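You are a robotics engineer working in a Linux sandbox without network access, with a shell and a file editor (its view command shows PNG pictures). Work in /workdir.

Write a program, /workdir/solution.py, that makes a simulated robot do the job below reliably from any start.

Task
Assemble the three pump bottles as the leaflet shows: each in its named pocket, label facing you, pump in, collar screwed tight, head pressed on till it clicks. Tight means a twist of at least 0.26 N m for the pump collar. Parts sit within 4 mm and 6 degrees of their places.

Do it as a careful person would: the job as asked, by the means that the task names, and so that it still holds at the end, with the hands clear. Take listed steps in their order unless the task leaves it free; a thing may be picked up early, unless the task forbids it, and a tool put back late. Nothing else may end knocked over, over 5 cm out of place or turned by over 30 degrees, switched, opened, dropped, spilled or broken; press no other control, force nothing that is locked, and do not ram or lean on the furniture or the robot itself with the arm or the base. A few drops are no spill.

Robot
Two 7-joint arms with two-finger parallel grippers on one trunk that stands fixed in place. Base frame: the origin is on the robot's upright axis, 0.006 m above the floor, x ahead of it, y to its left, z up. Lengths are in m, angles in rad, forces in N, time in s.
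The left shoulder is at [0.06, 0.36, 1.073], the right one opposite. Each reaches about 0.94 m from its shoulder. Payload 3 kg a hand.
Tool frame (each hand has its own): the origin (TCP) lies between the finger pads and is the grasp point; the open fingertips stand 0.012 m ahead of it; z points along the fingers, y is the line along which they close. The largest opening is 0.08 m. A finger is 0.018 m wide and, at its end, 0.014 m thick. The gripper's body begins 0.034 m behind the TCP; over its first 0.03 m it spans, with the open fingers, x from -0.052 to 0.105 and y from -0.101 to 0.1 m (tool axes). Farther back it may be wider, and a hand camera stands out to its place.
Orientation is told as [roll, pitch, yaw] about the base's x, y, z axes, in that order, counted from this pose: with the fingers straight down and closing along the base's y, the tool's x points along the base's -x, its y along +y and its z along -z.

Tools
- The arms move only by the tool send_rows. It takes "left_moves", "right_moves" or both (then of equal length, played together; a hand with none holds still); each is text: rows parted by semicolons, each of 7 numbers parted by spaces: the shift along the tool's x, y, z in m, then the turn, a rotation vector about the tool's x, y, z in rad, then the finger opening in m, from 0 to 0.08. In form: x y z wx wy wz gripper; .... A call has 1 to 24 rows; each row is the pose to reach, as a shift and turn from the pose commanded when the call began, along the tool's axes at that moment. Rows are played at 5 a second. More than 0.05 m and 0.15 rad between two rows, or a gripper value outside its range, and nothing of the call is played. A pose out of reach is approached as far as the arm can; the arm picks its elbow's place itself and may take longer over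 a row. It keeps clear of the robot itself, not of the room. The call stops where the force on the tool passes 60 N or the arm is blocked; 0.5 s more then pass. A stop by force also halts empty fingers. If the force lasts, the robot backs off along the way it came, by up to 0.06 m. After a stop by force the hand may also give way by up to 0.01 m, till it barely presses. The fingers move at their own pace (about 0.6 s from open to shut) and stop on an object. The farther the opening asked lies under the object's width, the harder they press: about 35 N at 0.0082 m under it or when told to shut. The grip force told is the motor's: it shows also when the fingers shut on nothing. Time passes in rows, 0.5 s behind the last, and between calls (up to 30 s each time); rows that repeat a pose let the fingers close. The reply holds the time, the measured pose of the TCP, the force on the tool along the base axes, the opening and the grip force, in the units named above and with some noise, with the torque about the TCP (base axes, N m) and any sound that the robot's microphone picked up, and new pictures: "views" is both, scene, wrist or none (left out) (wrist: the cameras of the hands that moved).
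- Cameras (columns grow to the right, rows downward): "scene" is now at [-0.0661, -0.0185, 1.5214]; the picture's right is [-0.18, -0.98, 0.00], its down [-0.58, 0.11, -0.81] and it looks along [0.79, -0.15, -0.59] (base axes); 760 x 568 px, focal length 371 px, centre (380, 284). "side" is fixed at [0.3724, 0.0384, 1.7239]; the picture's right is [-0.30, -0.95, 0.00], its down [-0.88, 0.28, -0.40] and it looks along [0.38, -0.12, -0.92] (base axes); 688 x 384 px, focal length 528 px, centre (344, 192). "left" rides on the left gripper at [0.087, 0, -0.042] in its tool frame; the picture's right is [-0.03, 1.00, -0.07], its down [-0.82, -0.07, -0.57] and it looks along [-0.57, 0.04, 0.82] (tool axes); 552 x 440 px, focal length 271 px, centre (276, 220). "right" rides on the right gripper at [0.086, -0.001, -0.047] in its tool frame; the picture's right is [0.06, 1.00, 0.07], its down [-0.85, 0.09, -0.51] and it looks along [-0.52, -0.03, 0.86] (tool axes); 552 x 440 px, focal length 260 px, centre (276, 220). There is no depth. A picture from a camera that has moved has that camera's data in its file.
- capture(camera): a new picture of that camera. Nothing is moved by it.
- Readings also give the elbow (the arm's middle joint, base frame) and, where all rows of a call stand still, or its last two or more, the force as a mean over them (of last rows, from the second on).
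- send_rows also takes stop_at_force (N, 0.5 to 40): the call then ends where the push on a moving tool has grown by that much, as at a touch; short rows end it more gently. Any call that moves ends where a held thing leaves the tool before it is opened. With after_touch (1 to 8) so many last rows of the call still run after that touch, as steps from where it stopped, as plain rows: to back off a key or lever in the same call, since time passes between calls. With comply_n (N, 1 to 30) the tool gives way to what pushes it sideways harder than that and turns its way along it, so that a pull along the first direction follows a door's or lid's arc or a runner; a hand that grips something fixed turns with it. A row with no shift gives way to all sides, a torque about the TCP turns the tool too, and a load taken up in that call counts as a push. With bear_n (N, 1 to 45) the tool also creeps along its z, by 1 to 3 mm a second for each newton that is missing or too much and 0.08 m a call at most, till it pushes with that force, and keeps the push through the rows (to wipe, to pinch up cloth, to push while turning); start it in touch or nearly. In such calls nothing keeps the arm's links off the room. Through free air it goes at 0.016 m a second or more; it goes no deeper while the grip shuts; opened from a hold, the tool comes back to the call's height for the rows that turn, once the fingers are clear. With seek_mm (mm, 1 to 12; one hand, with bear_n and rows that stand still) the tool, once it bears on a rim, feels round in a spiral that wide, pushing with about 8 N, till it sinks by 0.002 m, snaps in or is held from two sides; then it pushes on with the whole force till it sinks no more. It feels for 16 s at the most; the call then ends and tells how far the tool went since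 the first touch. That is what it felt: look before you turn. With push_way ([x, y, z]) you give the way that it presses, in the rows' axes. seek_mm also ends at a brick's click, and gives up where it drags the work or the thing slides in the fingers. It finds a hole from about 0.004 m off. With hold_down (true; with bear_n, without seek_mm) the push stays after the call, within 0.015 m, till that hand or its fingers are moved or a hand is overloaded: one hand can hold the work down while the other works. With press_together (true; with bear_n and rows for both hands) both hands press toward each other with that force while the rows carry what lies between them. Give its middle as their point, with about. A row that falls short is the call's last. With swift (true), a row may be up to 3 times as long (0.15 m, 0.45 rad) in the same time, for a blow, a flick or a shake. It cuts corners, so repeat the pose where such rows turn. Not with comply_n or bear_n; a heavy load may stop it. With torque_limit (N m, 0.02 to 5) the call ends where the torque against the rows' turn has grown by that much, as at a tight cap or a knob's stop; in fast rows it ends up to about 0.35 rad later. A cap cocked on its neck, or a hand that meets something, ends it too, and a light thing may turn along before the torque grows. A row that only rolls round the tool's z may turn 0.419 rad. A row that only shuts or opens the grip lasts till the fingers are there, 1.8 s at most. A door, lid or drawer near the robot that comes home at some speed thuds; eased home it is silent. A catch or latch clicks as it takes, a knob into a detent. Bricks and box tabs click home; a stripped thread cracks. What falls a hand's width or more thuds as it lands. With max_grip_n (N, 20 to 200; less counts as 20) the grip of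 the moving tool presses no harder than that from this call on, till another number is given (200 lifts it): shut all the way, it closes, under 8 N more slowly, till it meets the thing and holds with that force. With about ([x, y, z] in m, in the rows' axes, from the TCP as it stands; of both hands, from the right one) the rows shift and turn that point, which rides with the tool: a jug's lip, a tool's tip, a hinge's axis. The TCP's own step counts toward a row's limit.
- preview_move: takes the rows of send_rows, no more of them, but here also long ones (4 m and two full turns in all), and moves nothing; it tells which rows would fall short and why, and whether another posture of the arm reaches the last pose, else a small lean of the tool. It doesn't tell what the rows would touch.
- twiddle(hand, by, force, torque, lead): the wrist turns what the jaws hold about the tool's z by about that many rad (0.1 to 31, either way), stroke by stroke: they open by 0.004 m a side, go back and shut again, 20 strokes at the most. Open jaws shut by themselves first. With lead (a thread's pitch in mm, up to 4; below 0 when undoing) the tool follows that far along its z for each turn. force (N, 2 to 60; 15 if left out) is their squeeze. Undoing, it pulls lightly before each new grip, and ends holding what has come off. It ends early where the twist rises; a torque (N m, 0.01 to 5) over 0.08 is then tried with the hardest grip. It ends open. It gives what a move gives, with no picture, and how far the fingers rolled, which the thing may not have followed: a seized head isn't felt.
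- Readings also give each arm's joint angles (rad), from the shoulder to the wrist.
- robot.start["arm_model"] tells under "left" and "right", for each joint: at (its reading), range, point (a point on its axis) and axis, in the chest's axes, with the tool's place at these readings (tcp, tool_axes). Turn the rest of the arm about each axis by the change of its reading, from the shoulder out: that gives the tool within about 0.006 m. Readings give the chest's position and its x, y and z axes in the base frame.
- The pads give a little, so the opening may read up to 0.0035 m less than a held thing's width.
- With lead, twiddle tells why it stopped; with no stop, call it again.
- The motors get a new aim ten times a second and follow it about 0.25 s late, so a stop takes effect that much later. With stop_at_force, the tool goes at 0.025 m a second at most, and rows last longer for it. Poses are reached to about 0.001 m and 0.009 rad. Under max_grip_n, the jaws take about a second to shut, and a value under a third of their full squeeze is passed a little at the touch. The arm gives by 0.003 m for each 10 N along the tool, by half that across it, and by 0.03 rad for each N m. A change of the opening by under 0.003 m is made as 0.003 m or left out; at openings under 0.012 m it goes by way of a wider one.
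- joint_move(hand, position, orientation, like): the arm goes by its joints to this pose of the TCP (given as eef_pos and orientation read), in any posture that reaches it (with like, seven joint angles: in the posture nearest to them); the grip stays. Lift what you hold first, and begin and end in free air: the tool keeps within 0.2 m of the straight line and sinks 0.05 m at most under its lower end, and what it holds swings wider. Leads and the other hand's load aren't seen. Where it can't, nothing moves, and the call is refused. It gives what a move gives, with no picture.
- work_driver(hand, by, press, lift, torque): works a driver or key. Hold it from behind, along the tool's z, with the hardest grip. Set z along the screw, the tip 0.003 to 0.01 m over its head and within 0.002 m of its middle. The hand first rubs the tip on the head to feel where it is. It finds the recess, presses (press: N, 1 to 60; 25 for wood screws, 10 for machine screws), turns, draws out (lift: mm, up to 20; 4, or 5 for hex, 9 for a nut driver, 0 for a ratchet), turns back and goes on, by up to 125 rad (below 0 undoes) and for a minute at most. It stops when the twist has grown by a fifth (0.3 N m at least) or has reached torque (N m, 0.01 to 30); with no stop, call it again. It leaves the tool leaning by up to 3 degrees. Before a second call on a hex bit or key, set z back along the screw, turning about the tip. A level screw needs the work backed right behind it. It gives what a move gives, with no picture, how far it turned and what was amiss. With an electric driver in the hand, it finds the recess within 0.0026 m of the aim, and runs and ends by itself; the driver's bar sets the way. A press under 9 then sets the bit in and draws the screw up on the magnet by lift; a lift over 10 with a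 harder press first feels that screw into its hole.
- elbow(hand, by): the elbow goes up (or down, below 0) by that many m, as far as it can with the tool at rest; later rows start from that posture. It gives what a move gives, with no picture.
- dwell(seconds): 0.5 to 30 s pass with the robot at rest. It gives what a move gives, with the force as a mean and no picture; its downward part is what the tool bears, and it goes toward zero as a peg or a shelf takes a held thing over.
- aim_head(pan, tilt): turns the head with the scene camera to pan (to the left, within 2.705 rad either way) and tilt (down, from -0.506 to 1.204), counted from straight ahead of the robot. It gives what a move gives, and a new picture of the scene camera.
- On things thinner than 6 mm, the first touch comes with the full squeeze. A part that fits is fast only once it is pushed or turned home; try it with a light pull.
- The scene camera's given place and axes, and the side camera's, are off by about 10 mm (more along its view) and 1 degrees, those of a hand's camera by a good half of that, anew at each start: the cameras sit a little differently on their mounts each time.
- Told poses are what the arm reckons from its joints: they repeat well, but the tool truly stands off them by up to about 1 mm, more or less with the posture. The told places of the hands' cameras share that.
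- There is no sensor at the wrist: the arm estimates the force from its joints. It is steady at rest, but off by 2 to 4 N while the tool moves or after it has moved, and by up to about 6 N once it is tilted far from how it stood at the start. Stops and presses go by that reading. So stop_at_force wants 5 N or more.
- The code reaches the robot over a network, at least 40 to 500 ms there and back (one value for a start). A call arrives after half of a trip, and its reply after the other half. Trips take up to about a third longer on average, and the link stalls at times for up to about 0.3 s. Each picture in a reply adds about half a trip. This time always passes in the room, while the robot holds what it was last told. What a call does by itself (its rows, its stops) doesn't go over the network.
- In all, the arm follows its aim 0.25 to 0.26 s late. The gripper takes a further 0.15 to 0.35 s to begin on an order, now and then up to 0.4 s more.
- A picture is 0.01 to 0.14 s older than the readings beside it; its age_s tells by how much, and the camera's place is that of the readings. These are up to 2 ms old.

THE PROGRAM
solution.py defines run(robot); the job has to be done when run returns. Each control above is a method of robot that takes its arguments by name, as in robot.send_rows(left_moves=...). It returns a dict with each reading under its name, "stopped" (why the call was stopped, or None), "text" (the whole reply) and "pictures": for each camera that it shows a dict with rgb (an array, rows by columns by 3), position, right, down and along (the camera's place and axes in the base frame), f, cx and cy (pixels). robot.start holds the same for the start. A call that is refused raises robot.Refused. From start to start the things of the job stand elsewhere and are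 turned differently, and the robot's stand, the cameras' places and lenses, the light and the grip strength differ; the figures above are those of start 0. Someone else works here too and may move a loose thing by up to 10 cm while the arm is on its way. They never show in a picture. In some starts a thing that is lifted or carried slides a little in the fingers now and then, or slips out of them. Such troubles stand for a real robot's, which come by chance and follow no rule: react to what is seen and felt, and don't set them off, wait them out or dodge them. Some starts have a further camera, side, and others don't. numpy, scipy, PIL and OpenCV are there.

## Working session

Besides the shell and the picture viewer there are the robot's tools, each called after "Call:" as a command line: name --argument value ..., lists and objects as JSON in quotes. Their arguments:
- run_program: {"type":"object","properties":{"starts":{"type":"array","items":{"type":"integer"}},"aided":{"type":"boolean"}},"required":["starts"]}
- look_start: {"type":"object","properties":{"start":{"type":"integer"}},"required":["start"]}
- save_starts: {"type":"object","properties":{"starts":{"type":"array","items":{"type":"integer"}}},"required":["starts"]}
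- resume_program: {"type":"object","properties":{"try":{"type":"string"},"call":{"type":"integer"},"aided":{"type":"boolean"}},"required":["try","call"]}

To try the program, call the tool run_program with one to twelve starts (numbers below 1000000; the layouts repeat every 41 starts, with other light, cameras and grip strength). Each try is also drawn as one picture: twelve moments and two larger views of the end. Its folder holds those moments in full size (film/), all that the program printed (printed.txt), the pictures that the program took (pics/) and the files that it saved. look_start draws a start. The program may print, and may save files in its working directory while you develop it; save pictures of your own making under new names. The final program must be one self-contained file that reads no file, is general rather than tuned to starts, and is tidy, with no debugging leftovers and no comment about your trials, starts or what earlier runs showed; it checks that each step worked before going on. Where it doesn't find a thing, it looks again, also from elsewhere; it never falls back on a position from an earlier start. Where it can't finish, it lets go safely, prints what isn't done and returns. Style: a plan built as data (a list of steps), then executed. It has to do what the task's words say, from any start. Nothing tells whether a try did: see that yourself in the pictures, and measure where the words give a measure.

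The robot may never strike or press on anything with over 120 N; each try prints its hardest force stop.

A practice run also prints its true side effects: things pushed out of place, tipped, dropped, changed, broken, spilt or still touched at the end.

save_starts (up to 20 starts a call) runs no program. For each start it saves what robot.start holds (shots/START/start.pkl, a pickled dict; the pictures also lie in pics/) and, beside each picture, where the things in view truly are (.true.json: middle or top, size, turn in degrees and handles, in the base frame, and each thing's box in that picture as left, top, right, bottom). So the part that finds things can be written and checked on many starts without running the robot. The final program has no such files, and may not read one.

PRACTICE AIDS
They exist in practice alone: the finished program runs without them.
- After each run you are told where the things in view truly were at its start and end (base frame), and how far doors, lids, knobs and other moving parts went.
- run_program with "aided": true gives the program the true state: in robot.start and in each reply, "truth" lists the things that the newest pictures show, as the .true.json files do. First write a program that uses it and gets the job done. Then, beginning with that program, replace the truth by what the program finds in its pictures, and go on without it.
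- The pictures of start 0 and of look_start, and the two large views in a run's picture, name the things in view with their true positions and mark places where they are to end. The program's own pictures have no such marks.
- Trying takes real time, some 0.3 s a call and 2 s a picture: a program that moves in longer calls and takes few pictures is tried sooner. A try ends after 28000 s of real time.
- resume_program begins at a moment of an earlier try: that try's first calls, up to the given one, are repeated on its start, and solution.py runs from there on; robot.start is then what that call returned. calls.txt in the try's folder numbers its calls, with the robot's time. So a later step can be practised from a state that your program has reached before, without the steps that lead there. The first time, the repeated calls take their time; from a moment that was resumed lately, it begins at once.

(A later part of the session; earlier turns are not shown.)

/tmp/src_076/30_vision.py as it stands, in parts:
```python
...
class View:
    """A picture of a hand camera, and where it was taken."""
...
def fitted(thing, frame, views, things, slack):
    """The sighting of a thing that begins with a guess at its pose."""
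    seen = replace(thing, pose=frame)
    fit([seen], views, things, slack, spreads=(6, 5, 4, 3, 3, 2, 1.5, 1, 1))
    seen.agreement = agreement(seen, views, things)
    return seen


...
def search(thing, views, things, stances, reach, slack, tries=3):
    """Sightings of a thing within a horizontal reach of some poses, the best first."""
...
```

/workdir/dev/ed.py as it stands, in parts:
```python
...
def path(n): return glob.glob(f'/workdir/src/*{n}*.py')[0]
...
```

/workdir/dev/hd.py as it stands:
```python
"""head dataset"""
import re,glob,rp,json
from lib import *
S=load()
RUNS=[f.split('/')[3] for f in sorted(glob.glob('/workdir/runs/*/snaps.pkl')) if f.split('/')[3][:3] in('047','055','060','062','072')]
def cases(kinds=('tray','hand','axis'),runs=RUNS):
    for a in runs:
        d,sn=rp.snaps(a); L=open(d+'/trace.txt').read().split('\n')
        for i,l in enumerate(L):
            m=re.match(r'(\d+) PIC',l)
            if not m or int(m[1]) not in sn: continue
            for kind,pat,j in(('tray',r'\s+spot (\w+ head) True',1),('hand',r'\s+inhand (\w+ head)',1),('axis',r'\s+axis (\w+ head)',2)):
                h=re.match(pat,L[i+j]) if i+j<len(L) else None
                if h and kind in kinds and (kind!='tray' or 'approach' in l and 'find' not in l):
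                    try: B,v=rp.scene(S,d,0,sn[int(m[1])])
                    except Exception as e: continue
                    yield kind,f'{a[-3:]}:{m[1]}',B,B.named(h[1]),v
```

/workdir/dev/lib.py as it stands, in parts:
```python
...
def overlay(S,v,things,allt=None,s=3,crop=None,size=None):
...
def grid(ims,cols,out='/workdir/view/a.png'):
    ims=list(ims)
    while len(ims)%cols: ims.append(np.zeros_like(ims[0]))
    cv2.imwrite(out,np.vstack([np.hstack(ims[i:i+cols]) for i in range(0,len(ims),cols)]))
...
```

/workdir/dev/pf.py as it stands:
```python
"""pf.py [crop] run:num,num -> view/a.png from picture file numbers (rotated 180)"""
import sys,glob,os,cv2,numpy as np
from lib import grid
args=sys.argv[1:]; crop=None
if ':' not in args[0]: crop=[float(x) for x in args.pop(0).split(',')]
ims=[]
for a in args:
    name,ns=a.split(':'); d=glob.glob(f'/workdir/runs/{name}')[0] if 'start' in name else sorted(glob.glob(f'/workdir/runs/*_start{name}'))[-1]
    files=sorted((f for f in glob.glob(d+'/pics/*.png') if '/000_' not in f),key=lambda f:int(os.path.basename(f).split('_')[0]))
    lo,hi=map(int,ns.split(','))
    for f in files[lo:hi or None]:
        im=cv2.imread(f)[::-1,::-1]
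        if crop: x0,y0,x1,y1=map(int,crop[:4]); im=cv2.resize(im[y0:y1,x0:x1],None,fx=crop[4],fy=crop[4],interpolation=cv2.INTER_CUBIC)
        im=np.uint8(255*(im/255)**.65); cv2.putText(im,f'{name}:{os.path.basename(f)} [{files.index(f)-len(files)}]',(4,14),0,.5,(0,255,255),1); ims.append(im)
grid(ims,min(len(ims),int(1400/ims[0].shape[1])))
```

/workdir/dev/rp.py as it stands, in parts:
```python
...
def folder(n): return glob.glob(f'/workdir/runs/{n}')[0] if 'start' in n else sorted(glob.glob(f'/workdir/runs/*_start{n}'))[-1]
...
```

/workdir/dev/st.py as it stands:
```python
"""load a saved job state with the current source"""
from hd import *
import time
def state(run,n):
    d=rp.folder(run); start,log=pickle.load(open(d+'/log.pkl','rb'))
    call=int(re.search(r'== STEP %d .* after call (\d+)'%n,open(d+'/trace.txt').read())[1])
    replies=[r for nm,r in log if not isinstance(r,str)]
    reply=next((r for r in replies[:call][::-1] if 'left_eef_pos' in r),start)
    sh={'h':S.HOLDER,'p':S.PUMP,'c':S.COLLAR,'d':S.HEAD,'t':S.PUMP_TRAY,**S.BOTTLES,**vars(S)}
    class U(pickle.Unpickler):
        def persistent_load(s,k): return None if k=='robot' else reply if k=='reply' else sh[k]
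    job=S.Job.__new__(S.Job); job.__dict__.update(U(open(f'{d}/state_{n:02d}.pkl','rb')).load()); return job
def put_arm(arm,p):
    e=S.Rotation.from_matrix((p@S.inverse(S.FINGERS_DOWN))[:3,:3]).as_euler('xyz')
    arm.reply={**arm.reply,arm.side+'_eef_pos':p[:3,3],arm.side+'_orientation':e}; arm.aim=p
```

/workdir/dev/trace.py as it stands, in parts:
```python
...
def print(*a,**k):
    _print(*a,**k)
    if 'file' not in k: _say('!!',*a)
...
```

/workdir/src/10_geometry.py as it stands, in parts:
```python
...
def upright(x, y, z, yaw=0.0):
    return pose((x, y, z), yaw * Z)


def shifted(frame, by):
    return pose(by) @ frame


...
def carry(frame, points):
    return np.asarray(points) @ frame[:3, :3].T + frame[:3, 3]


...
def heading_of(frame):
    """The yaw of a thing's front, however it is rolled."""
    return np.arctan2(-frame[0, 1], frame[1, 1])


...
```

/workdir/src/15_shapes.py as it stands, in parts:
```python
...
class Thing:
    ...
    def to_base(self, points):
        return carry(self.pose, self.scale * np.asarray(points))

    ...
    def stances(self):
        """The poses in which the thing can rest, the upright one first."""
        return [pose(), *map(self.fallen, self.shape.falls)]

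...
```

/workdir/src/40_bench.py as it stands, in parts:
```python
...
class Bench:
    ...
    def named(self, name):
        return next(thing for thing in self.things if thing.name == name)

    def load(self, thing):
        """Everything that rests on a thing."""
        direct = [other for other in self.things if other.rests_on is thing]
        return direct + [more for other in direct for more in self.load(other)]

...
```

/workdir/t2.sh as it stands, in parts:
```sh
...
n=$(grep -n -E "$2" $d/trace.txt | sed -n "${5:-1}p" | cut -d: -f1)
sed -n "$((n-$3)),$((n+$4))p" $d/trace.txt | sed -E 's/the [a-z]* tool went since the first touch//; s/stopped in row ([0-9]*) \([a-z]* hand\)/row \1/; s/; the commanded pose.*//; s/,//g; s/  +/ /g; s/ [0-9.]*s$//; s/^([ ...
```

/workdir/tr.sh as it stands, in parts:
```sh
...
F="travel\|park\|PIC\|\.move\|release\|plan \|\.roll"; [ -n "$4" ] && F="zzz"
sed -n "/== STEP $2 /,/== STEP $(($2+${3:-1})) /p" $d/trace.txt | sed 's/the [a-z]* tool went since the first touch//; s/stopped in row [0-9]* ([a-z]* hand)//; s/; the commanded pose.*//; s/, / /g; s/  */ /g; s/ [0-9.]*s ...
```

```bash
cd /workdir; cat runs/079_start329/trace.txt | sed 's/the [a-z]* tool went since the first touch//; s/stopped in row [0-9]* ([a-z]* hand)//; s/; the commanded pose.*//; s/, / /g; s/  */ /g' | grep -v "park\|PIC\|None\|hop.move\|take.move\|let_go.move" | cut -c1-170 | awk 'NR<22 || NR>52'
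```

```text
== STEP 17 put the middle head on after call 0
 plan first head right cost 4.6 lean 0.0 at [0. 0. 0.0239] way [0. 0. 1.] 1.0s
 plan second head right cost 0.4 lean 0.0 at [0. 0. 0.018] way [0. 0. 1.] 0.5s
 plan second head right cost 0.4 lean 0.0 at [0. 0. 0.018] way [0. 0. 1.] 0.4s
1 703.1 r approach.travel.move [0.682 -0.3549 0.8258] [-0.002 0.007 0.318] F [-1.2 0.8 1.3] M 0.24 w 0.0324 0
 spot second head False 0.11 moved [0. 0. 0.] 0.0 err [ 25.1 -44.8 0.3] yaw 141 tilt 0/180 2.0s
3 707.0 r look.travel.move [0.6144 -0.4053 0.9995] [-0.004 0.183 0.6] F [-0.2 0.6 0.4] M 0.13 w 0.0799 0
5 709.7 r look.travel.move [0.6101 -0.3112 0.9993] [-0.002 0.182 -0.601] F [0.0 -1.1 1.3] M 0.18 w 0.0799 0
 spot second head True 0.67 moved [-29.4 51.1 20.9] 161.7 err [ 0.5 -0. 0.3] yaw -57 tilt 180/180 13.6s
 plan second head right cost 6.6 lean 2.8 at [-0.005 0.0012 -0.0043] way [0. 0. 1.] 0.7s
 plan second head right cost 6.6 lean 2.8 at [-0.005 0.0012 -0.0043] way [0. 0. 1.] 0.7s
7 744.6 r approach.travel.move [0.6488 -0.3059 0.8595] [-0.126 0.192 2.249] F [-0.3 0.1 1.2] M 0.21 w 0.0311 0
8 746.0 r approach.travel.move [0.6572 -0.3062 0.8327] [-0.002 0.305 2.801] F [-0.3 0.6 2.2] M 0.25 w 0.0311 0
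 spot second head True 0.69 moved [0. 0. 0.] -71.6 err [ 0.3 -0.7 0.3] yaw -147 tilt 180/180 2.0s
11 752.5 r take.reach.feel [0.6575 -0.3062 0.7755] [-0.002 0.311 2.798] F [0.1 0.2 2.8] M 0.04 w 0.0311 0 TOUCH
12 753.6 r take.reach.feel [0.6575 -0.3064 0.7755] [-0.002 0.311 2.798] F [-0.9 -1.1 1.9] M 0.12 w 0.0311 0 TOUCH
13 754.7 r take.reach.feel [0.6572 -0.3066 0.7755] [0.0 0.311 2.798] F [-0.1 1.0 0.2] M -0.02 w 0.0311 0 TOUCH
!! Trying to put the middle head on: the fingers met something on their way to the second head.
14 758.1 r back_off.feel [0.657 -0.306 0.8454] [0.004 0.304 2.799] F [-0.7 -0.2 -0.3] M 0.13 w 0.0311 0
 plan first head right cost 4.6 lean 0.0 at [0. 0. 0.0239] way [0. 0. 1.] 1.0s
 plan first head right cost 4.6 lean 0.0 at [0. 0. 0.0239] way [0. 0. 1.] 1.1s
45 945.2 r put.lower.feel [0.6849 -0.21 0.7584] [-0.002 -0.452 -0.524] F [0.5 -0.8 2.9] M 0.26 w 0.0464 50 TOUCH
46 946.4 r put.let_go.release [0.6849 -0.2101 0.7583] [-0.002 -0.452 -0.524] F [0.6 -0.8 2.8] M 0.26 w 0.0726 0
 spot first head True 0.80 moved [ 2.1 -0.8 -1.2] -1.9 err [ 1.5 -0.4 0.3] yaw -1 tilt 0/0 2.0s
 plan first head right cost 2.6 lean 0.3 at [0. 0. 0.018] way [-0.4 -0.4 0.9] 0.4s
50 954.1 r approach.travel.move [0.6684 -0.2256 0.8663] [-0.001 -0.304 0.756] F [0.0 1.3 1.7] M -0.06 w 0.0324 0
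 spot first head True 0.75 moved [-1.7 0.8 0. ] 1.6 err [0.1 0.2 0.3] yaw 0 tilt 0/0 2.0s
53 961.1 r take.reach.feel [0.6927 -0.2008 0.756] [0.0 -0.302 0.777] F [-1.6 -0.8 3.3] M 0.26 w 0.0324 0
54 962.3 r bring.take.grip [0.6927 -0.2007 0.7559] [0.0 -0.302 0.786] F [-0.9 -1.1 1.5] M 0.27 w 0.0224 51
56 968.8 r present.travel.move [0.661 0.0404 0.9125] [0.003 -0.305 -0.555] F [1.1 0.2 2.9] M 0.3 w 0.0224 50
 inhand first head 0.72 [ 0.1 -0. 0.3] [-0. 0. -0.] err [0.4 0.4 0.5] yaw -3 tilt 0/1 0.3s
 spot holder True 0.75 moved [-4.6 -3.9 0. ] 0.4 err [-0.4 -0.4 0.2] yaw -0 tilt 0/0 0.5s
 spot green bottle True 0.83 moved [-0.2 0.1 0. ] 0.0 err [0.5 0.7 0.6] yaw -0 tilt 0/0 0.0s
58 971.7 r present.travel.move [0.6563 0.0365 0.9133] [0.0 -0.298 -0.553] F [-1.5 -1.0 0.5] M 0.15 w 0.0224 50
 inhand first head 0.73 [-0. -0.2 -0.1] [-0. 0. -0.] err [0.6 0.3 0.5] yaw -3 tilt 0/0 0.4s
 spot holder True 0.74 moved [ 0.4 -0. 0. ] -0.2 err [ 0. -0.4 0.2] yaw -0 tilt 0/0 0.6s
 spot green bottle True 0.80 moved [-0. -0.2 0. ] 0.0 err [1. 0.4 0.6] yaw -0 tilt 0/0 0.1s
61 976.0 r push_onto_stem.touch.feel [0.6591 0.0404 0.905] [0.0 -0.3 -0.553] F [0.5 -0.2 0.3] M 0.16 w 0.0224 50 TOUCH
63 978.8 r push_onto_stem.touch.feel [0.6568 0.0362 0.904] [-0.005 -0.305 -0.551] F [0.2 0.5 1.3] M 0.17 w 0.0224 50 TOUCH
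64 983.0 r push_onto_stem.shove.feel [0.6567 0.0365 0.8962] [0.009 -0.311 -0.553] F [1.1 1.5 4.6] M 0.18 w 0.0224 50 heard: snap TOUCH
65 984.6 r put.let_go.release [0.6568 0.0364 0.896] [0.007 -0.309 -0.553] F [0.7 0.7 1.0] M 0.17 w 0.0483 0
 spot holder True 0.72 moved [0.3 0.3 0. ] -0.0 err [ 0.3 -0.1 0.2] yaw -0 tilt 0/0 0.6s
 axis first head 0.64 [-0. 0.1 0.5] 3.2 err [1.2 0. 0.8] yaw -0 tilt 0/0
== STEP 18 press the middle head home after call 68
69 989.8 r press_head.travel.move [0.6571 0.0368 0.941] [-0.002 0.002 -0.058] F [-0.3 0.2 2.5] M 0.05 w 0.0 38
70 990.8 r press_head.move [0.6568 0.0366 0.923] [-0.003 0.0 -0.061] F [-1.7 0.4 1.5] M 0.13 w 0.0 39
71 992.5 r press_head.feel [0.6584 0.0369 0.9112] [-0.002 0.0 -0.061] F [0.5 0.1 2.2] M 0.16 w 0.0 38 TOUCH
72 995.9 r press_head.shove.feel [0.6584 0.0369 0.9112] [0.005 -0.004 -0.061] F [1.5 -1.0 4.2] M 0.17 w 0.0 38 TOUCH
73 997.1 r press_head.move [0.6571 0.036 0.9391] [-0.005 0.004 -0.052] F [0.4 -0.2 1.3] M 0.09 w 0.0 39
 spot holder True 0.72 moved [-0.4 0.3 0. ] 0.0 err [-0.1 0.2 0.2] yaw -0 tilt 0/0 0.7s
 axis first head 0.69 [0. 0.2 0.3] 3.4 err [0.8 0.4 0.6] yaw -1 tilt 0/0
== STEP 19 point the middle spout to the front after call 74
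75 999.9 r aim_spout.travel.move [0.6565 0.0371 0.9359] [-0.005 0.003 0.0] F [0.9 0.5 1.5] M 0.38 w 0.0359 0
76 1002.2 r aim_spout.reach.feel [0.6565 0.0373 0.8958] [-0.005 0.003 0.0] F [0.8 1.5 1.9] M 0.2 w 0.0359 0
77 1003.5 r aim_spout.grip [0.6566 0.0372 0.8957] [0.004 0.003 0.0] F [1.4 -0.1 1.3] M 0.13 w 0.0224 50
78 1004.4 r aim_spout.move [0.6566 0.037 0.8957] [0.004 0.003 -0.054] F [0.1 -0.2 2.5] M 0.07 w 0.0224 50
79 1005.6 r aim_spout.let_go.release [0.6566 0.037 0.8957] [0.004 0.003 -0.054] F [0.3 0.1 2.4] M 0.02 w 0.0483 0
 spot holder True 0.73 moved [0.1 0. 0. ] -0.1 err [-0. 0.2 0.2] yaw -0 tilt 0/0 0.7s
 axis first head 0.65 [-0. 0.1 0.4] 0.8 err [0.9 0.8 0.7] yaw 0 tilt 0/0
== STEP 20 put the right head on after call 82
 plan second head right cost 2.8 lean 2.3 at [ 0.005 0.0012 -0.0043] way [0. 0. 1.] 2.1s
 plan second head right cost 2.8 lean 2.3 at [ 0.005 0.0012 -0.0043] way [0. 0. 1.] 1.9s
83 1043.6 r approach.travel.move [0.6483 -0.3011 0.8335] [0.002 0.845 2.309] F [0.8 0.5 -0.3] M 0.15 w 0.0313 0
 spot second head True 0.81 moved [ 1. -1.1 -20.9] 17.9 err [-0. -0.9 0.3] yaw 178 tilt 0/180 1.9s
!! Trying to put the right head on: no hand can bring the second head to its place.
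85 1052.0 r back_off.feel [0.6477 -0.3 0.9033] [0.0 0.845 2.306] F [0.1 0.5 0.4] M 0.04 w 0.0313 0
 plan second head right cost 0.2 lean 0.0 at [0. 0. 0.018] way [0. 0. 1.] 0.2s
 plan second head right cost 0.2 lean 0.0 at [0. 0. 0.018] way [0. 0. 1.] 0.2s
86 1055.7 r approach.travel.move [0.6579 -0.3073 0.826] [-0.005 0.0 0.691] F [1.2 1.0 0.5] M 0.22 w 0.0313 0
 spot second head True 0.78 moved [ 2.4 2.5 20.9] -103.7 err [-0.5 0.2 0.3] yaw 75 tilt 180/180 2.0s
 plan second head right cost 2.7 lean 2.3 at [ 0.005 0.0012 -0.0043] way [0. 0. 1.] 2.3s
 plan second head right cost 2.7 lean 2.3 at [ 0.005 0.0012 -0.0043] way [0. 0. 1.] 2.4s
88 1088.8 r approach.travel.move [0.6549 -0.3013 0.8326] [0.002 0.843 2.066] F [0.4 0.5 0.3] M 0.06 w 0.0313 0
 spot second head True 0.78 moved [ 1.2 -1. -20.9] 174.9 err [ 0.4 -0.6 0.3] yaw 178 tilt 0/180 1.9s
!! Trying to put the right head on: no hand can bring the second head to its place.
90 1097.3 r back_off.feel [0.6541 -0.3012 0.9026] [-0.002 0.843 2.062] F [-0.1 0.8 -0.7] M 0.07 w 0.0313 0
 plan second head right cost 0.2 lean 0.0 at [0. 0. 0.018] way [0. 0. 1.] 0.2s
 plan second head right cost 0.2 lean 0.0 at [0. 0. 0.018] way [0. 0. 1.] 0.2s
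91 1100.8 r approach.travel.move [0.6578 -0.3064 0.8257] [-0.002 0.002 0.696] F [-1.3 -0.8 1.7] M 0.16 w 0.0313 0
 spot second head True 0.78 moved [ 2.5 2.5 20.9] 76.3 err [-0.3 0.7 0.3] yaw -105 tilt 180/180 2.0s
 plan second head right cost 2.7 lean 2.3 at [ 0.005 0.0012 -0.0043] way [0. 0. 1.] 2.3s
 plan second head right cost 2.7 lean 2.3 at [ 0.005 0.0012 -0.0043] way [0. 0. 1.] 2.3s
93 1133.9 r approach.travel.move [0.6546 -0.3012 0.8336] [0.002 0.841 2.066] F [0.5 0.8 0.1] M 0.09 w 0.0313 0
 spot second head True 0.73 moved [-0. 0.1 0. ] -33.7 err [-1. 0. 0.3] yaw -132 tilt 180/180 1.9s
96 1140.3 r take.reach.feel [0.6537 -0.3019 0.7629] [-0.002 0.84 2.053] F [1.5 1.2 3.2] M 0.21 w 0.0313 0
97 1141.5 r bring.take.grip [0.6537 -0.3014 0.7642] [-0.003 0.841 2.053] F [-0.2 0.7 5.3] M 0.17 w 0.0162 49
99 1147.1 r present.travel.move [0.66 -0.3497 0.7782] [-0.005 -0.452 0.523] F [-0.1 0.5 0.7] M 0.03 w 0.0159 50
100 1148.8 r put.lower.feel [0.6598 -0.3488 0.7624] [-0.005 -0.451 0.525] F [1.0 -0.4 2.1] M 0.24 w 0.0162 50 TOUCH
101 1150.0 r put.let_go.release [0.6597 -0.3489 0.7623] [-0.005 -0.451 0.525] F [1.3 -0.6 2.6] M 0.26 w 0.0421 0
 spot second head True 0.68 moved [-7.5 -3.1 -8.6] 0.3 err [0.1 0.5 0.3] yaw 29 tilt 74/75 2.1s
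 plan second head right cost 0.6 lean 1.3 at [0.0042 0.0034 0.0145] way [0. 0. 1.] 2.3s
 plan second head right cost 0.6 lean 1.3 at [0.0042 0.0034 0.0145] way [0. 0. 1.] 2.4s
105 1188.9 r approach.travel.move [0.6679 -0.3457 0.8247] [-0.004 0.1 2.333] F [2.0 0.7 1.1] M 0.1 w 0.0381 0
 spot second head True 0.75 moved [-0.7 -0.5 0. ] 0.3 err [-0.7 -0.1 0.3] yaw 29 tilt 74/75 2.0s
108 1195.5 r take.reach.feel [0.6672 -0.3466 0.7545] [0.003 0.105 2.341] F [0.1 0.5 2.3] M 0.25 w 0.0381 0
109 1196.7 r bring.take.grip [0.6671 -0.3465 0.7543] [0.004 0.105 2.344] F [0.0 0.1 2.4] M 0.23 w 0.0235 50
111 1204.0 r present.travel.move [0.6653 -0.3368 0.8015] [0.005 0.105 -0.279] F [0.2 -0.8 2.1] M 0.12 w 0.0235 50
112 1205.0 r present.travel.move [0.6644 -0.3367 0.7715] [0.005 0.105 -0.288] F [-0.1 -1.1 2.4] M 0.17 w 0.0235 50
113 1206.8 r put.lower.feel [0.6652 -0.3372 0.7544] [0.005 0.103 -0.288] F [-1.0 -1.8 2.7] M 0.18 w 0.0232 50 TOUCH
114 1208.0 r put.let_go.release [0.6652 -0.3372 0.7544] [0.005 0.103 -0.288] F [-0.9 -1.6 2.1] M 0.19 w 0.0491 0
 spot second head True 0.76 moved [-0.7 -0.4 -0. ] 5.1 err [0.7 0.7 0.3] yaw 30 tilt 74/76 1.9s
 plan second head right cost 1.9 lean 0.8 at [ 0.0079 -0.0107 0.018 ] way [0. 0. 1.] 2.1s
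 plan second head right cost 1.9 lean 0.8 at [ 0.0079 -0.0107 0.018 ] way [0. 0. 1.] 2.1s
118 1245.1 r approach.travel.move [0.6769 -0.3472 0.826] [0.0 -0.443 1.145] F [-1.0 0.8 1.0] M -0.01 w 0.061 0
 spot second head True 0.78 moved [-0.8 -0.2 0. ] -0.2 err [-0.2 0.4 0.3] yaw 30 tilt 74/76 2.2s
121 1252.0 r take.reach.feel [0.6763 -0.3479 0.7558] [0.007 -0.452 1.129] F [-0.7 -0.6 1.8] M 0.3 w 0.061 0
122 1253.5 r bring.take.grip [0.6763 -0.3478 0.7561] [0.002 -0.445 1.131] F [0.1 -0.2 1.8] M 0.26 w 0.0462 51
124 1260.1 r present.travel.move [0.6967 -0.2272 0.7722] [-0.004 0.862 2.335] F [0.6 0.7 1.2] M 0.17 w 0.0462 50
125 1262.1 r put.lower.feel [0.6981 -0.2274 0.7551] [0.008 0.859 2.34] F [0.8 0.9 1.7] M 0.17 w 0.0462 50 TOUCH
126 1263.3 r put.let_go.release [0.6971 -0.2274 0.7554] [0.0 0.853 2.334] F [1.0 3.8 1.1] M -0.02 w 0.0721 0
 spot second head True 0.84 moved [ 0.1 -0.2 0.5] 0.1 err [-1. 0.2 0.3] yaw 0 tilt 0/0 1.8s
 plan second head right cost 1.4 lean 0.0 at [0. 0. 0.018] way [0. 0. 1.] 1.0s
130 1275.2 r approach.travel.move [0.6915 -0.2401 0.8259] [0.004 0.002 0.274] F [0.3 -1.2 0.8] M 0.31 w 0.0332 0
 spot second head True 0.81 moved [0.4 0.2 0. ] -0.4 err [-0.6 0.4 0.3] yaw -0 tilt 0/0 2.0s
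133 1281.6 r take.reach.feel [0.692 -0.2398 0.7561] [0.0 -0.006 0.265] F [-1.0 -0.3 2.1] M 0.32 w 0.0332 0
134 1282.8 r bring.take.grip [0.692 -0.2397 0.7562] [0.0 -0.006 0.265] F [-1.0 -0.3 2.1] M 0.32 w 0.0224 50
136 1290.3 r present.travel.move [0.6517 -0.0413 0.9257] [0.005 0.0 2.828] F [-0.6 -0.6 -0.1] M 0.06 w 0.0224 50
137 1291.1 r present.travel.move [0.6529 -0.0421 0.913] [0.0 -0.01 2.827] F [-1.1 0.2 1.1] M 0.25 w 0.0224 50
 inhand second head 0.51 [0. 0.4 0.5] [-0. -0. 0.] err [-0.3 -0.8 0.6] yaw 3 tilt 0/0 0.3s
 spot holder True 0.75 moved [-0.8 -0.6 0. ] 0.2 err [-0.9 -0.4 0.2] yaw -0 tilt 0/0 0.6s
 spot blue bottle True 0.75 moved [-0.2 -0. 0. ] 0.0 err [-0.4 0. 0.6] yaw -0 tilt 0/0 0.1s
139 1293.0 r present.settle.move [0.652 -0.0424 0.9127] [0.0 -0.011 2.836] F [-0.4 0.1 1.1] M 0.19 w 0.0224 50
140 1293.8 r present.settle.move [0.652 -0.0424 0.914] [0.0 -0.011 2.836] F [-0.3 0.2 0.7] M 0.12 w 0.0224 50
142 1296.7 r push_onto_stem.touch.feel [0.6511 -0.0474 0.9056] [-0.003 -0.004 2.827] F [-1.3 1.4 2.7] M 0.15 w 0.0224 50 TOUCH
144 1299.3 r push_onto_stem.touch.feel [0.6514 -0.0422 0.906] [0.006 0.0 2.836] F [-0.8 -1.2 1.4] M 0.07 w 0.0221 50 TOUCH
146 1302.1 r push_onto_stem.touch.feel [0.6524 -0.0427 0.9062] [0.0 -0.01 2.836] F [-0.4 1.1 -0.2] M 0.07 w 0.0221 50 TOUCH
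148 1304.8 r push_onto_stem.touch.feel [0.6514 -0.0426 0.9061] [-0.003 -0.003 2.828] F [-0.9 0.4 0.0] M 0.19 w 0.0221 50 TOUCH
150 1307.4 r push_onto_stem.touch.feel [0.6512 -0.0419 0.9062] [0.0 -0.009 2.835] F [0.5 -0.1 1.5] M 0.2 w 0.0221 50 TOUCH
152 1310.1 r push_onto_stem.touch.feel [0.6509 -0.0439 0.9059] [0.0 -0.009 2.835] F [-0.2 0.3 1.5] M 0.1 w 0.0221 50 TOUCH
154 1312.7 r push_onto_stem.touch.feel [0.6526 -0.0422 0.906] [0.0 -0.009 2.835] F [1.2 -0.3 1.3] M 0.16 w 0.0221 50 TOUCH
156 1315.3 r push_onto_stem.touch.feel [0.6516 -0.0447 0.9063] [0.004 -0.002 2.828] F [-0.3 1.0 0.1] M 0.18 w 0.0221 50 TOUCH
158 1317.9 r push_onto_stem.touch.feel [0.6541 -0.0443 0.9064] [0.004 -0.002 2.828] F [-1.1 0.5 2.6] M 0.1 w 0.0221 50 TOUCH
160 1320.3 r push_onto_stem.touch.feel [0.6513 -0.0415 0.9061] [-0.005 -0.005 2.836] F [0.0 -0.3 2.5] M 0.18 w 0.0221 50 TOUCH
162 1323.0 r push_onto_stem.touch.feel [0.6503 -0.043 0.9064] [-0.005 -0.005 2.836] F [-0.6 0.1 2.6] M 0.17 w 0.0221 50 TOUCH
164 1325.6 r push_onto_stem.touch.feel [0.6497 -0.042 0.9062] [0.003 -0.009 2.829] F [1.7 -0.4 0.4] M 0.11 w 0.0221 50 TOUCH
166 1328.4 r push_onto_stem.touch.feel [0.6536 -0.0424 0.9062] [0.003 -0.009 2.829] F [-0.3 1.0 1.0] M 0.1 w 0.0221 50 TOUCH
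168 1331.1 r push_onto_stem.touch.feel [0.6526 -0.0443 0.9062] [0.0 0.0 2.829] F [0.1 1.2 0.9] M 0.07 w 0.0221 50 TOUCH
170 1333.6 r push_onto_stem.touch.feel [0.6499 -0.0419 0.9061] [0.003 -0.009 2.838] F [-0.3 -0.1 0.8] M 0.06 w 0.0221 50 TOUCH
172 1336.2 r push_onto_stem.touch.feel [0.6481 -0.0439 0.9066] [-0.004 -0.006 2.831] F [0.2 1.1 0.9] M 0.05 w 0.0221 50 TOUCH
174 1338.9 r push_onto_stem.touch.feel [0.6557 -0.043 0.9068] [-0.004 -0.006 2.831] F [-0.2 1.2 0.1] M 0.0 w 0.0221 50 TOUCH
176 1342.1 r push_onto_stem.touch.feel [0.6474 -0.0414 0.907] [-0.004 -0.006 2.831] F [-0.1 0.3 2.2] M 0.13 w 0.0221 50 TOUCH
178 1345.4 r push_onto_stem.touch.feel [0.6555 -0.0425 0.9068] [0.005 -0.004 2.831] F [-1.0 -0.4 1.8] M 0.04 w 0.0221 50 TOUCH
180 1348.1 r push_onto_stem.touch.feel [0.6552 -0.0455 0.9071] [0.005 -0.004 2.831] F [-1.0 1.5 0.6] M 0.24 w 0.0221 50 TOUCH
182 1350.6 r push_onto_stem.touch.feel [0.6488 -0.0414 0.9069] [-0.004 -0.007 2.831] F [1.7 -0.2 0.4] M 0.05 w 0.0221 50 TOUCH
184 1353.3 r push_onto_stem.touch.feel [0.6472 -0.0421 0.9069] [-0.004 -0.007 2.831] F [-0.4 -0.3 3.9] M 0.06 w 0.0221 50 TOUCH
186 1356.1 r push_onto_stem.touch.feel [0.6514 -0.0432 0.906] [0.005 -0.005 2.831] F [0.2 0.5 -0.2] M 0.12 w 0.0221 49 TOUCH
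188 1359.1 r push_onto_stem.touch.feel [0.6514 -0.0427 0.9061] [0.0 -0.007 2.838] F [0.1 -0.5 1.8] M 0.29 w 0.0221 50 TOUCH
190 1361.7 r push_onto_stem.touch.feel [0.6512 -0.0426 0.906] [0.0 -0.007 2.829] F [-0.4 -0.9 2.6] M 0.19 w 0.0221 50 TOUCH
!! Trying to put the right head on: the second head does not go onto the stem and is taken anew.
191 1365.2 r back_off.feel [0.65 -0.0424 0.9759] [0.0 -0.007 2.829] F [-0.2 0.9 -1.6] M -0.1 w 0.0221 50
192 1370.7 r present.travel.move [0.6912 -0.2407 0.774] [0.003 -0.012 0.278] F [-1.6 -1.1 4.6] M 0.34 w 0.0224 50
193 1372.4 r put.lower.feel [0.6921 -0.2406 0.7627] [0.0 -0.016 0.279] F [1.1 -1.7 2.9] M -0.15 w 0.0224 50 TOUCH
194 1374.0 r put.let_go.release [0.6921 -0.2409 0.7625] [0.001 -0.019 0.281] F [0.1 -2.0 0.1] M -0.1 w 0.0483 0
 spot second head False 0.30 moved [0. 0. 0.] 0.0 err [ 20. 9.2 -13.7] yaw 34 tilt 0/105 1.9s
197 1378.7 r put.let_go.feel [0.6921 -0.2403 0.7616] [-0.004 -0.011 0.271] F [0.4 -0.1 1.1] M 0.19 w 0.0483 0
198 1379.7 r put.let_go.feel [0.6844 -0.242 0.7624] [0.002 -0.014 0.279] F [0.0 1.2 0.4] M 0.17 w 0.0483 0
 spot second head False 0.28 moved [0. 0. 0.] 0.0 err [ 20. 9.2 -13.7] yaw 34 tilt 0/105 2.0s
201 1384.3 r put.let_go.feel [0.6924 -0.2407 0.7623] [0.002 -0.012 0.278] F [0.6 0.0 0.2] M 0.19 w 0.0483 0
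202 1385.3 r put.let_go.feel [0.6997 -0.2382 0.7628] [0.002 -0.012 0.278] F [-0.8 -1.3 -1.2] M 0.03 w 0.0483 0
 spot second head False 0.29 moved [0. 0. 0.] 0.0 err [ 20. 9.2 -13.7] yaw 34 tilt 0/105 2.0s
!! Trying to put the right head on: the second head does not sit in its place.
205 1392.1 r back_off.feel [0.6913 -0.2411 0.8498] [0.0 -0.015 0.278] F [-0.3 0.6 -1.3] M -0.03 w 0.0483 0
206 1393.7 r look.travel.move [0.6107 -0.2603 0.9993] [0.002 0.182 0.201] F [-0.7 0.5 0.9] M 0.07 w 0.0799 0
208 1396.4 r look.travel.move [0.6429 -0.1712 0.999] [-0.004 0.183 -1.009] F [0.0 0.4 1.7] M 0.18 w 0.0799 0
 spot second head False 0.53 moved [0. 0. 0.] 0.0 err [ 20. 9.2 -13.7] yaw 34 tilt 0/105 12.4s
 spot second head True 0.53 moved [-74.4 176.3 -4.3] -37.5 err [-52.9 177.9 -18. ] yaw -3 tilt 0/105 29.1s
!! Trying to put the right head on: no hand can bring the second head to its place.
210 1429.9 r back_off.feel [0.6423 -0.1706 1.0696] [0.0 0.183 -1.004] F [-0.8 -0.3 0.2] M -0.1 w 0.0799 0
!! clock 1429.9 calls 210 cpu 870
```

```bash
cd /workdir; grep -E "^(13[5-9]|14[0-7]|19[0-4]) " runs/079_start329/trace.txt | cut -c1-220; sed -n '/^14 /,/^45 /p' runs/079_start329/trace.txt | grep -v "park\|PIC\|hop.move\|take.move\|let_go.move\|None" | cut -c1-170; cd dev; python pf.py 0,0,552,440,0.8 079_start329:-8,0
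```

```text
135 1284.6 r bring.take.move [0.6915, -0.2394, 0.826] [0.001, 0.002, 0.267] F [-1.4, 0.0, 0.3] M -0.05 w 0.0224 50
136 1290.3 r present.travel.move [0.6517, -0.0413, 0.9257] [0.005, 0.0, 2.828] F [-0.6, -0.6, -0.1] M 0.06 w 0.0224 50
137 1291.1 r present.travel.move [0.6529, -0.0421, 0.913] [0.0, -0.01, 2.827] F [-1.1, 0.2, 1.1] M 0.25 w 0.0224 50
138 PIC right put.present.picture
139 1293.0 r present.settle.move [0.652, -0.0424, 0.9127] [0.0, -0.011, 2.836] F [-0.4, 0.1, 1.1] M 0.19 w 0.0224 50
140 1293.8 r present.settle.move [0.652, -0.0424, 0.914] [0.0, -0.011, 2.836] F [-0.3, 0.2, 0.7] M 0.12 w 0.0224 50
141 1295.0 r touch.hop.move [0.651, -0.0472, 0.9113] [-0.003, -0.004, 2.827] F [0.1, 2.0, 0.3] M 0.06 w 0.0224 50
142 1296.7 r push_onto_stem.touch.feel [0.6511, -0.0474, 0.9056] [-0.003, -0.004, 2.827] F [-1.3, 1.4, 2.7] M 0.15 w 0.0224 50 TOUCH
143 1297.9 r touch.hop.move [0.6512, -0.0426, 0.9088] [0.006, 0.0, 2.836] F [0.0, -1.0, 0.5] M 0.0 w 0.0221 50
144 1299.3 r push_onto_stem.touch.feel [0.6514, -0.0422, 0.906] [0.006, 0.0, 2.836] F [-0.8, -1.2, 1.4] M 0.07 w 0.0221 50 TOUCH
145 1300.5 r touch.hop.move [0.6525, -0.0434, 0.9085] [0.0, -0.01, 2.836] F [-0.7, -1.1, -1.0] M -0.04 w 0.0221 50
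146 1302.1 r push_onto_stem.touch.feel [0.6524, -0.0427, 0.9062] [0.0, -0.01, 2.836] F [-0.4, 1.1, -0.2] M 0.07 w 0.0221 50 TOUCH
147 1303.2 r touch.hop.move [0.6502, -0.0429, 0.9083] [-0.003, -0.003, 2.828] F [0.9, 0.5, -2.2] M 0.16 w 0.0221 50
190 1361.7 r push_onto_stem.touch.feel [0.6512, -0.0426, 0.906] [0.0, -0.007, 2.829] F [-0.4, -0.9, 2.6] M 0.19 w 0.0221 50 TOUCH
191 1365.2 r back_off.feel [0.65, -0.0424, 0.9759] [0.0, -0.007, 2.829] F [-0.2, 0.9, -1.6] M -0.1 w 0.0221 50
192 1370.7 r present.travel.move [0.6912, -0.2407, 0.774] [0.003, -0.012, 0.278] F [-1.6, -1.1, 4.6] M 0.34 w 0.0224 50
193 1372.4 r put.lower.feel [0.6921, -0.2406, 0.7627] [0.0, -0.016, 0.279] F [1.1, -1.7, 2.9] M -0.15 w 0.0224 50 TOUCH
194 1374.0 r put.let_go.release [0.6921, -0.2409, 0.7625] [0.001, -0.019, 0.281] F [0.1, -2.0, 0.1] M -0.1 w 0.0483 0
14 758.1 r back_off.feel [0.657, -0.306, 0.8454] [0.004, 0.304, 2.799] F [-0.7, -0.2, -0.3] M 0.13 w 0.0311 0
   plan first head right cost 4.6 lean 0.0 at [0.     0.     0.0239] way [0. 0. 1.] 1.0s
   plan first head right cost 4.6 lean 0.0 at [0.     0.     0.0239] way [0. 0. 1.] 1.1s
15 763.1 r approach.travel.move [0.6447, -0.2768, 0.8318] [-0.002, -0.003, 1.395] F [-0.4, -0.2, 1.1] M 0.18 w 0.0311 0
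   spot first head True 0.46 moved [-39.   -8.6  12.2] 25.9 err [-28.   16.7  -0.8] yaw -131 tilt 90/180 2.0s
   plan first head right cost 0.6 lean 1.5 at [-0.0041  0.0034  0.0133] way [0. 0. 1.] 2.3s
   plan first head right cost 0.6 lean 1.5 at [-0.0041  0.0034  0.0133] way [0. 0. 1.] 2.4s
17 794.6 r approach.travel.move [0.6192, -0.2838, 0.8252] [0.0, -0.101, 1.91] F [-0.2, -0.1, 2.0] M 0.02 w 0.0381 0
   spot first head False 0.37 moved [0. 0. 0.] 0.0 err [-28.   16.7  -0.8] yaw -131 tilt 90/180 1.8s
19 798.7 r look.travel.move [0.5647, -0.3576, 0.9994] [0.002, 0.192, 0.997] F [-0.2, 0.2, 0.5] M 0.09 w 0.0799 0
21 801.2 r look.travel.move [0.5243, -0.2733, 0.9991] [0.002, 0.192, -0.204] F [1.0, -1.1, 1.4] M 0.15 w 0.0799 0
   spot first head False 0.60 moved [0. 0. 0.] 0.0 err [-28.   16.7  -0.8] yaw -131 tilt 90/180 13.2s
   spot first head True 0.60 moved [63.6 13.2 -0. ] -132.1 err [0.1 0.9 0.2] yaw -77 tilt 90/90 29.7s
!! Trying to put the middle head on: no hand can bring the first head to its place.
23 834.8 r back_off.feel [0.5241, -0.273, 1.0692] [0.004, 0.192, -0.199] F [-1.1, 0.5, 0.2] M 0.08 w 0.0799 0
   plan first head right cost 7.2 lean 1.6 at [-0.0041  0.0034  0.0133] way [-0.1  0.5  0.9] 0.8s
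   plan first head right cost 7.2 lean 1.6 at [-0.0041  0.0034  0.0133] way [-0.1  0.5  0.9] 0.8s
24 868.4 r approach.travel.move [0.6598, -0.2492, 0.8654] [0.002, 0.103, 1.674] F [-1.1, 0.0, 0.1] M 0.15 w 0.041 0
   spot first head True 0.62 moved [-0.  0.  0.] 0.0 err [-0.5  0.5  0.2] yaw -77 tilt 90/90 1.8s
27 875.3 r take.reach.feel [0.6623, -0.2808, 0.7615] [0.002, 0.103, 1.672] F [0.7, -0.1, 1.9] M 0.3 w 0.041 0 TOUCH
28 876.5 r take.reach.feel [0.6622, -0.2842, 0.7552] [0.002, 0.094, 1.672] F [0.1, -0.3, 1.6] M 0.27 w 0.041 0
29 877.7 r bring.take.grip [0.6621, -0.2846, 0.755] [-0.009, 0.096, 1.67] F [-1.2, 0.4, 1.5] M 0.21 w 0.0267 50
31 883.8 r present.travel.move [0.6903, -0.2412, 0.7721] [-0.007, 0.092, 0.272] F [-1.1, -0.1, 0.8] M 0.21 w 0.0267 49
32 885.5 r put.lower.feel [0.6904, -0.2419, 0.7547] [-0.007, 0.094, 0.272] F [-0.4, 0.9, 3.6] M 0.25 w 0.0267 50 TOUCH
33 886.8 r put.let_go.release [0.6905, -0.2419, 0.7547] [-0.007, 0.094, 0.272] F [-0.3, 0.7, 3.7] M 0.27 w 0.0527 0
   spot first head True 0.77 moved [  6.1 -10.9  -0. ] -5.5 err [0.2 0.1 0.2] yaw -78 tilt 90/90 2.0s
   plan first head right cost 1.6 lean 0.7 at [-0.0079 -0.0107  0.018 ] way [0. 0. 1.] 1.4s
   plan first head right cost 1.6 lean 0.7 at [-0.0079 -0.0107  0.018 ] way [0. 0. 1.] 1.3s
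37 926.5 r approach.travel.move [0.7016, -0.2367, 0.8255] [0.012, 0.925, 2.536] F [-0.3, 1.2, 1.7] M 0.24 w 0.0618 0
   spot first head True 0.79 moved [-0.2 -0.3  0. ] 1.3 err [-0.3 -0.2  0.2] yaw -76 tilt 90/90 2.0s
40 933.1 r take.reach.feel [0.7005, -0.2375, 0.7552] [0.0, 0.918, 2.545] F [1.5, 1.5, 1.4] M -0.06 w 0.0618 0
41 934.8 r bring.take.grip [0.7004, -0.2376, 0.7552] [0.0, 0.918, 2.545] F [1.5, 1.5, 1.5] M -0.05 w 0.0464 50
43 941.7 r present.travel.move [0.686, -0.2122, 0.8156] [-0.152, -0.473, -0.218] F [1.1, -0.1, 0.8] M 0.07 w 0.0464 50
44 943.5 r present.travel.move [0.6855, -0.2101, 0.7751] [0.0, -0.454, -0.517] F [0.6, 2.1, 2.1] M 0.1 w 0.0464 50
45 945.2 r put.lower.feel [0.6849, -0.21, 0.7584] [-0.002, -0.452, -0.524] F [0.5, -0.8, 2.9] M 0.26 w 0.0464 50 TOUCH
```

View /workdir/view/a.png

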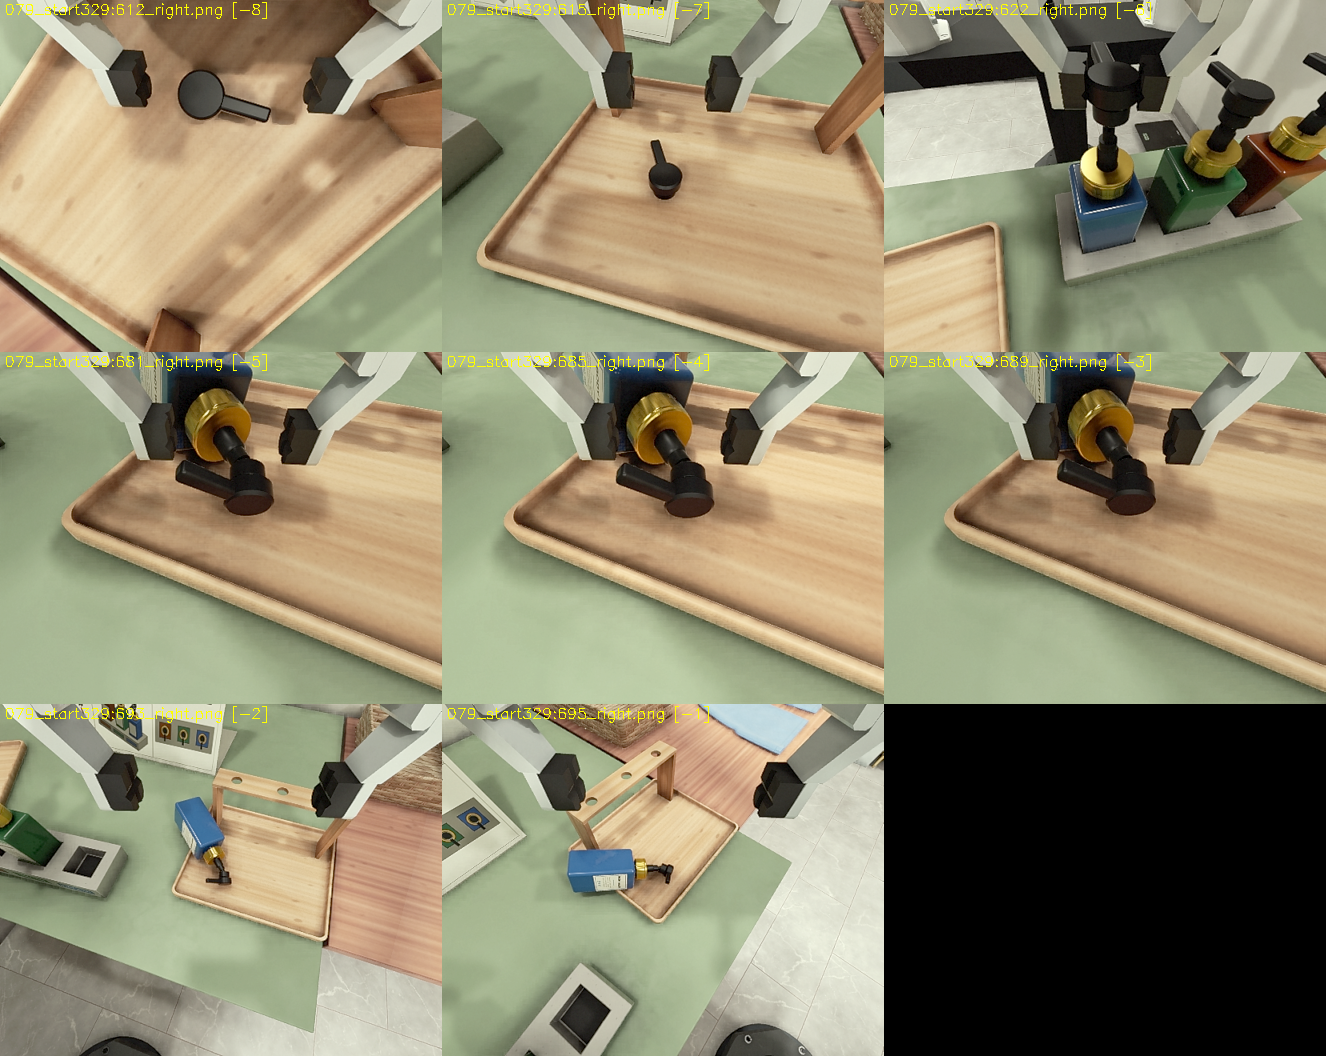

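```bash
cd /workdir/dev; cat >> st.py <<'E'
def view_at(run,J,n):
    d=rp.folder(run); start,log=pickle.load(open(d+'/log.pkl','rb')); log=[x for x in log if not isinstance(x[1],str)]
    files=sorted((f for f in glob.glob(d+'/pics/*.png') if '/000_' not in f),key=lambda f:int(os.path.basename(f).split('_')[0]))
    k=sum(len(r['pictures']) for _,r in log[:n-1]); (side,p),=log[n-1][1]['pictures'].items(); arm=getattr(J,side)
    arm.reply=next(r for nm,r in log[:n][::-1] if nm!='capture')
    rgb=cv2.imread(files[k])[...,::-1].copy(); v=S.View(arm,{**p,'rgb':rgb}); v.rgb=rgb; return v
import os
E
cat > z31.py <<'E'
from st import *
run='079_start329'; J=state(run,20); B=J.bench; h=B.named('second head'); ims=[]
def table(h,V):
    others=[t for t in B.things if t is not h]; floor=B.tray.to_base(S.TRAY_FLOOR*S.Z)[2]; o=[]
    for stance in h.stances():
        stance=S.shifted(stance,S.carry(stance,h.scale*S.HEAD_GRIP*S.Z)*(-1,-1,0))
        poses=[S.upright(*h.to_base(S.HEAD_GRIP*S.Z)[:2],floor,S.heading_of(h.pose)+t)@stance for t in(0,.2,-.2)]
        o.append(max(x.agreement for x in [S.fitted(h,poses[0],V,others,S.STANDING),*S.search(h,V,others,poses,.012,S.STANDING,tries=1)]))
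    return np.round(o,2)
for n in (84,87,89,92,94):
    v=view_at(run,J,n); print(n,table(h,[v])); v.rgb=np.uint8(255*(v.rgb/255)**.6); ims.append(overlay(S,v,[h],B.things,s=3,crop=h.at,size=(280,280)))
grid(ims,5)
E
python z31.py
```

```text
84 [0.81 0.69 0.48 0.35 0.53 0.37 0.77]
87 [0.73 0.71 0.39 0.39 0.44 0.39 0.65]
89 [0.77 0.73 0.45 0.3  0.52 0.36 0.7 ]
92 [0.72 0.71 0.43 0.4  0.46 0.41 0.55]
94 [0.78 0.71 0.43 0.3  0.51 0.38 0.73]
```

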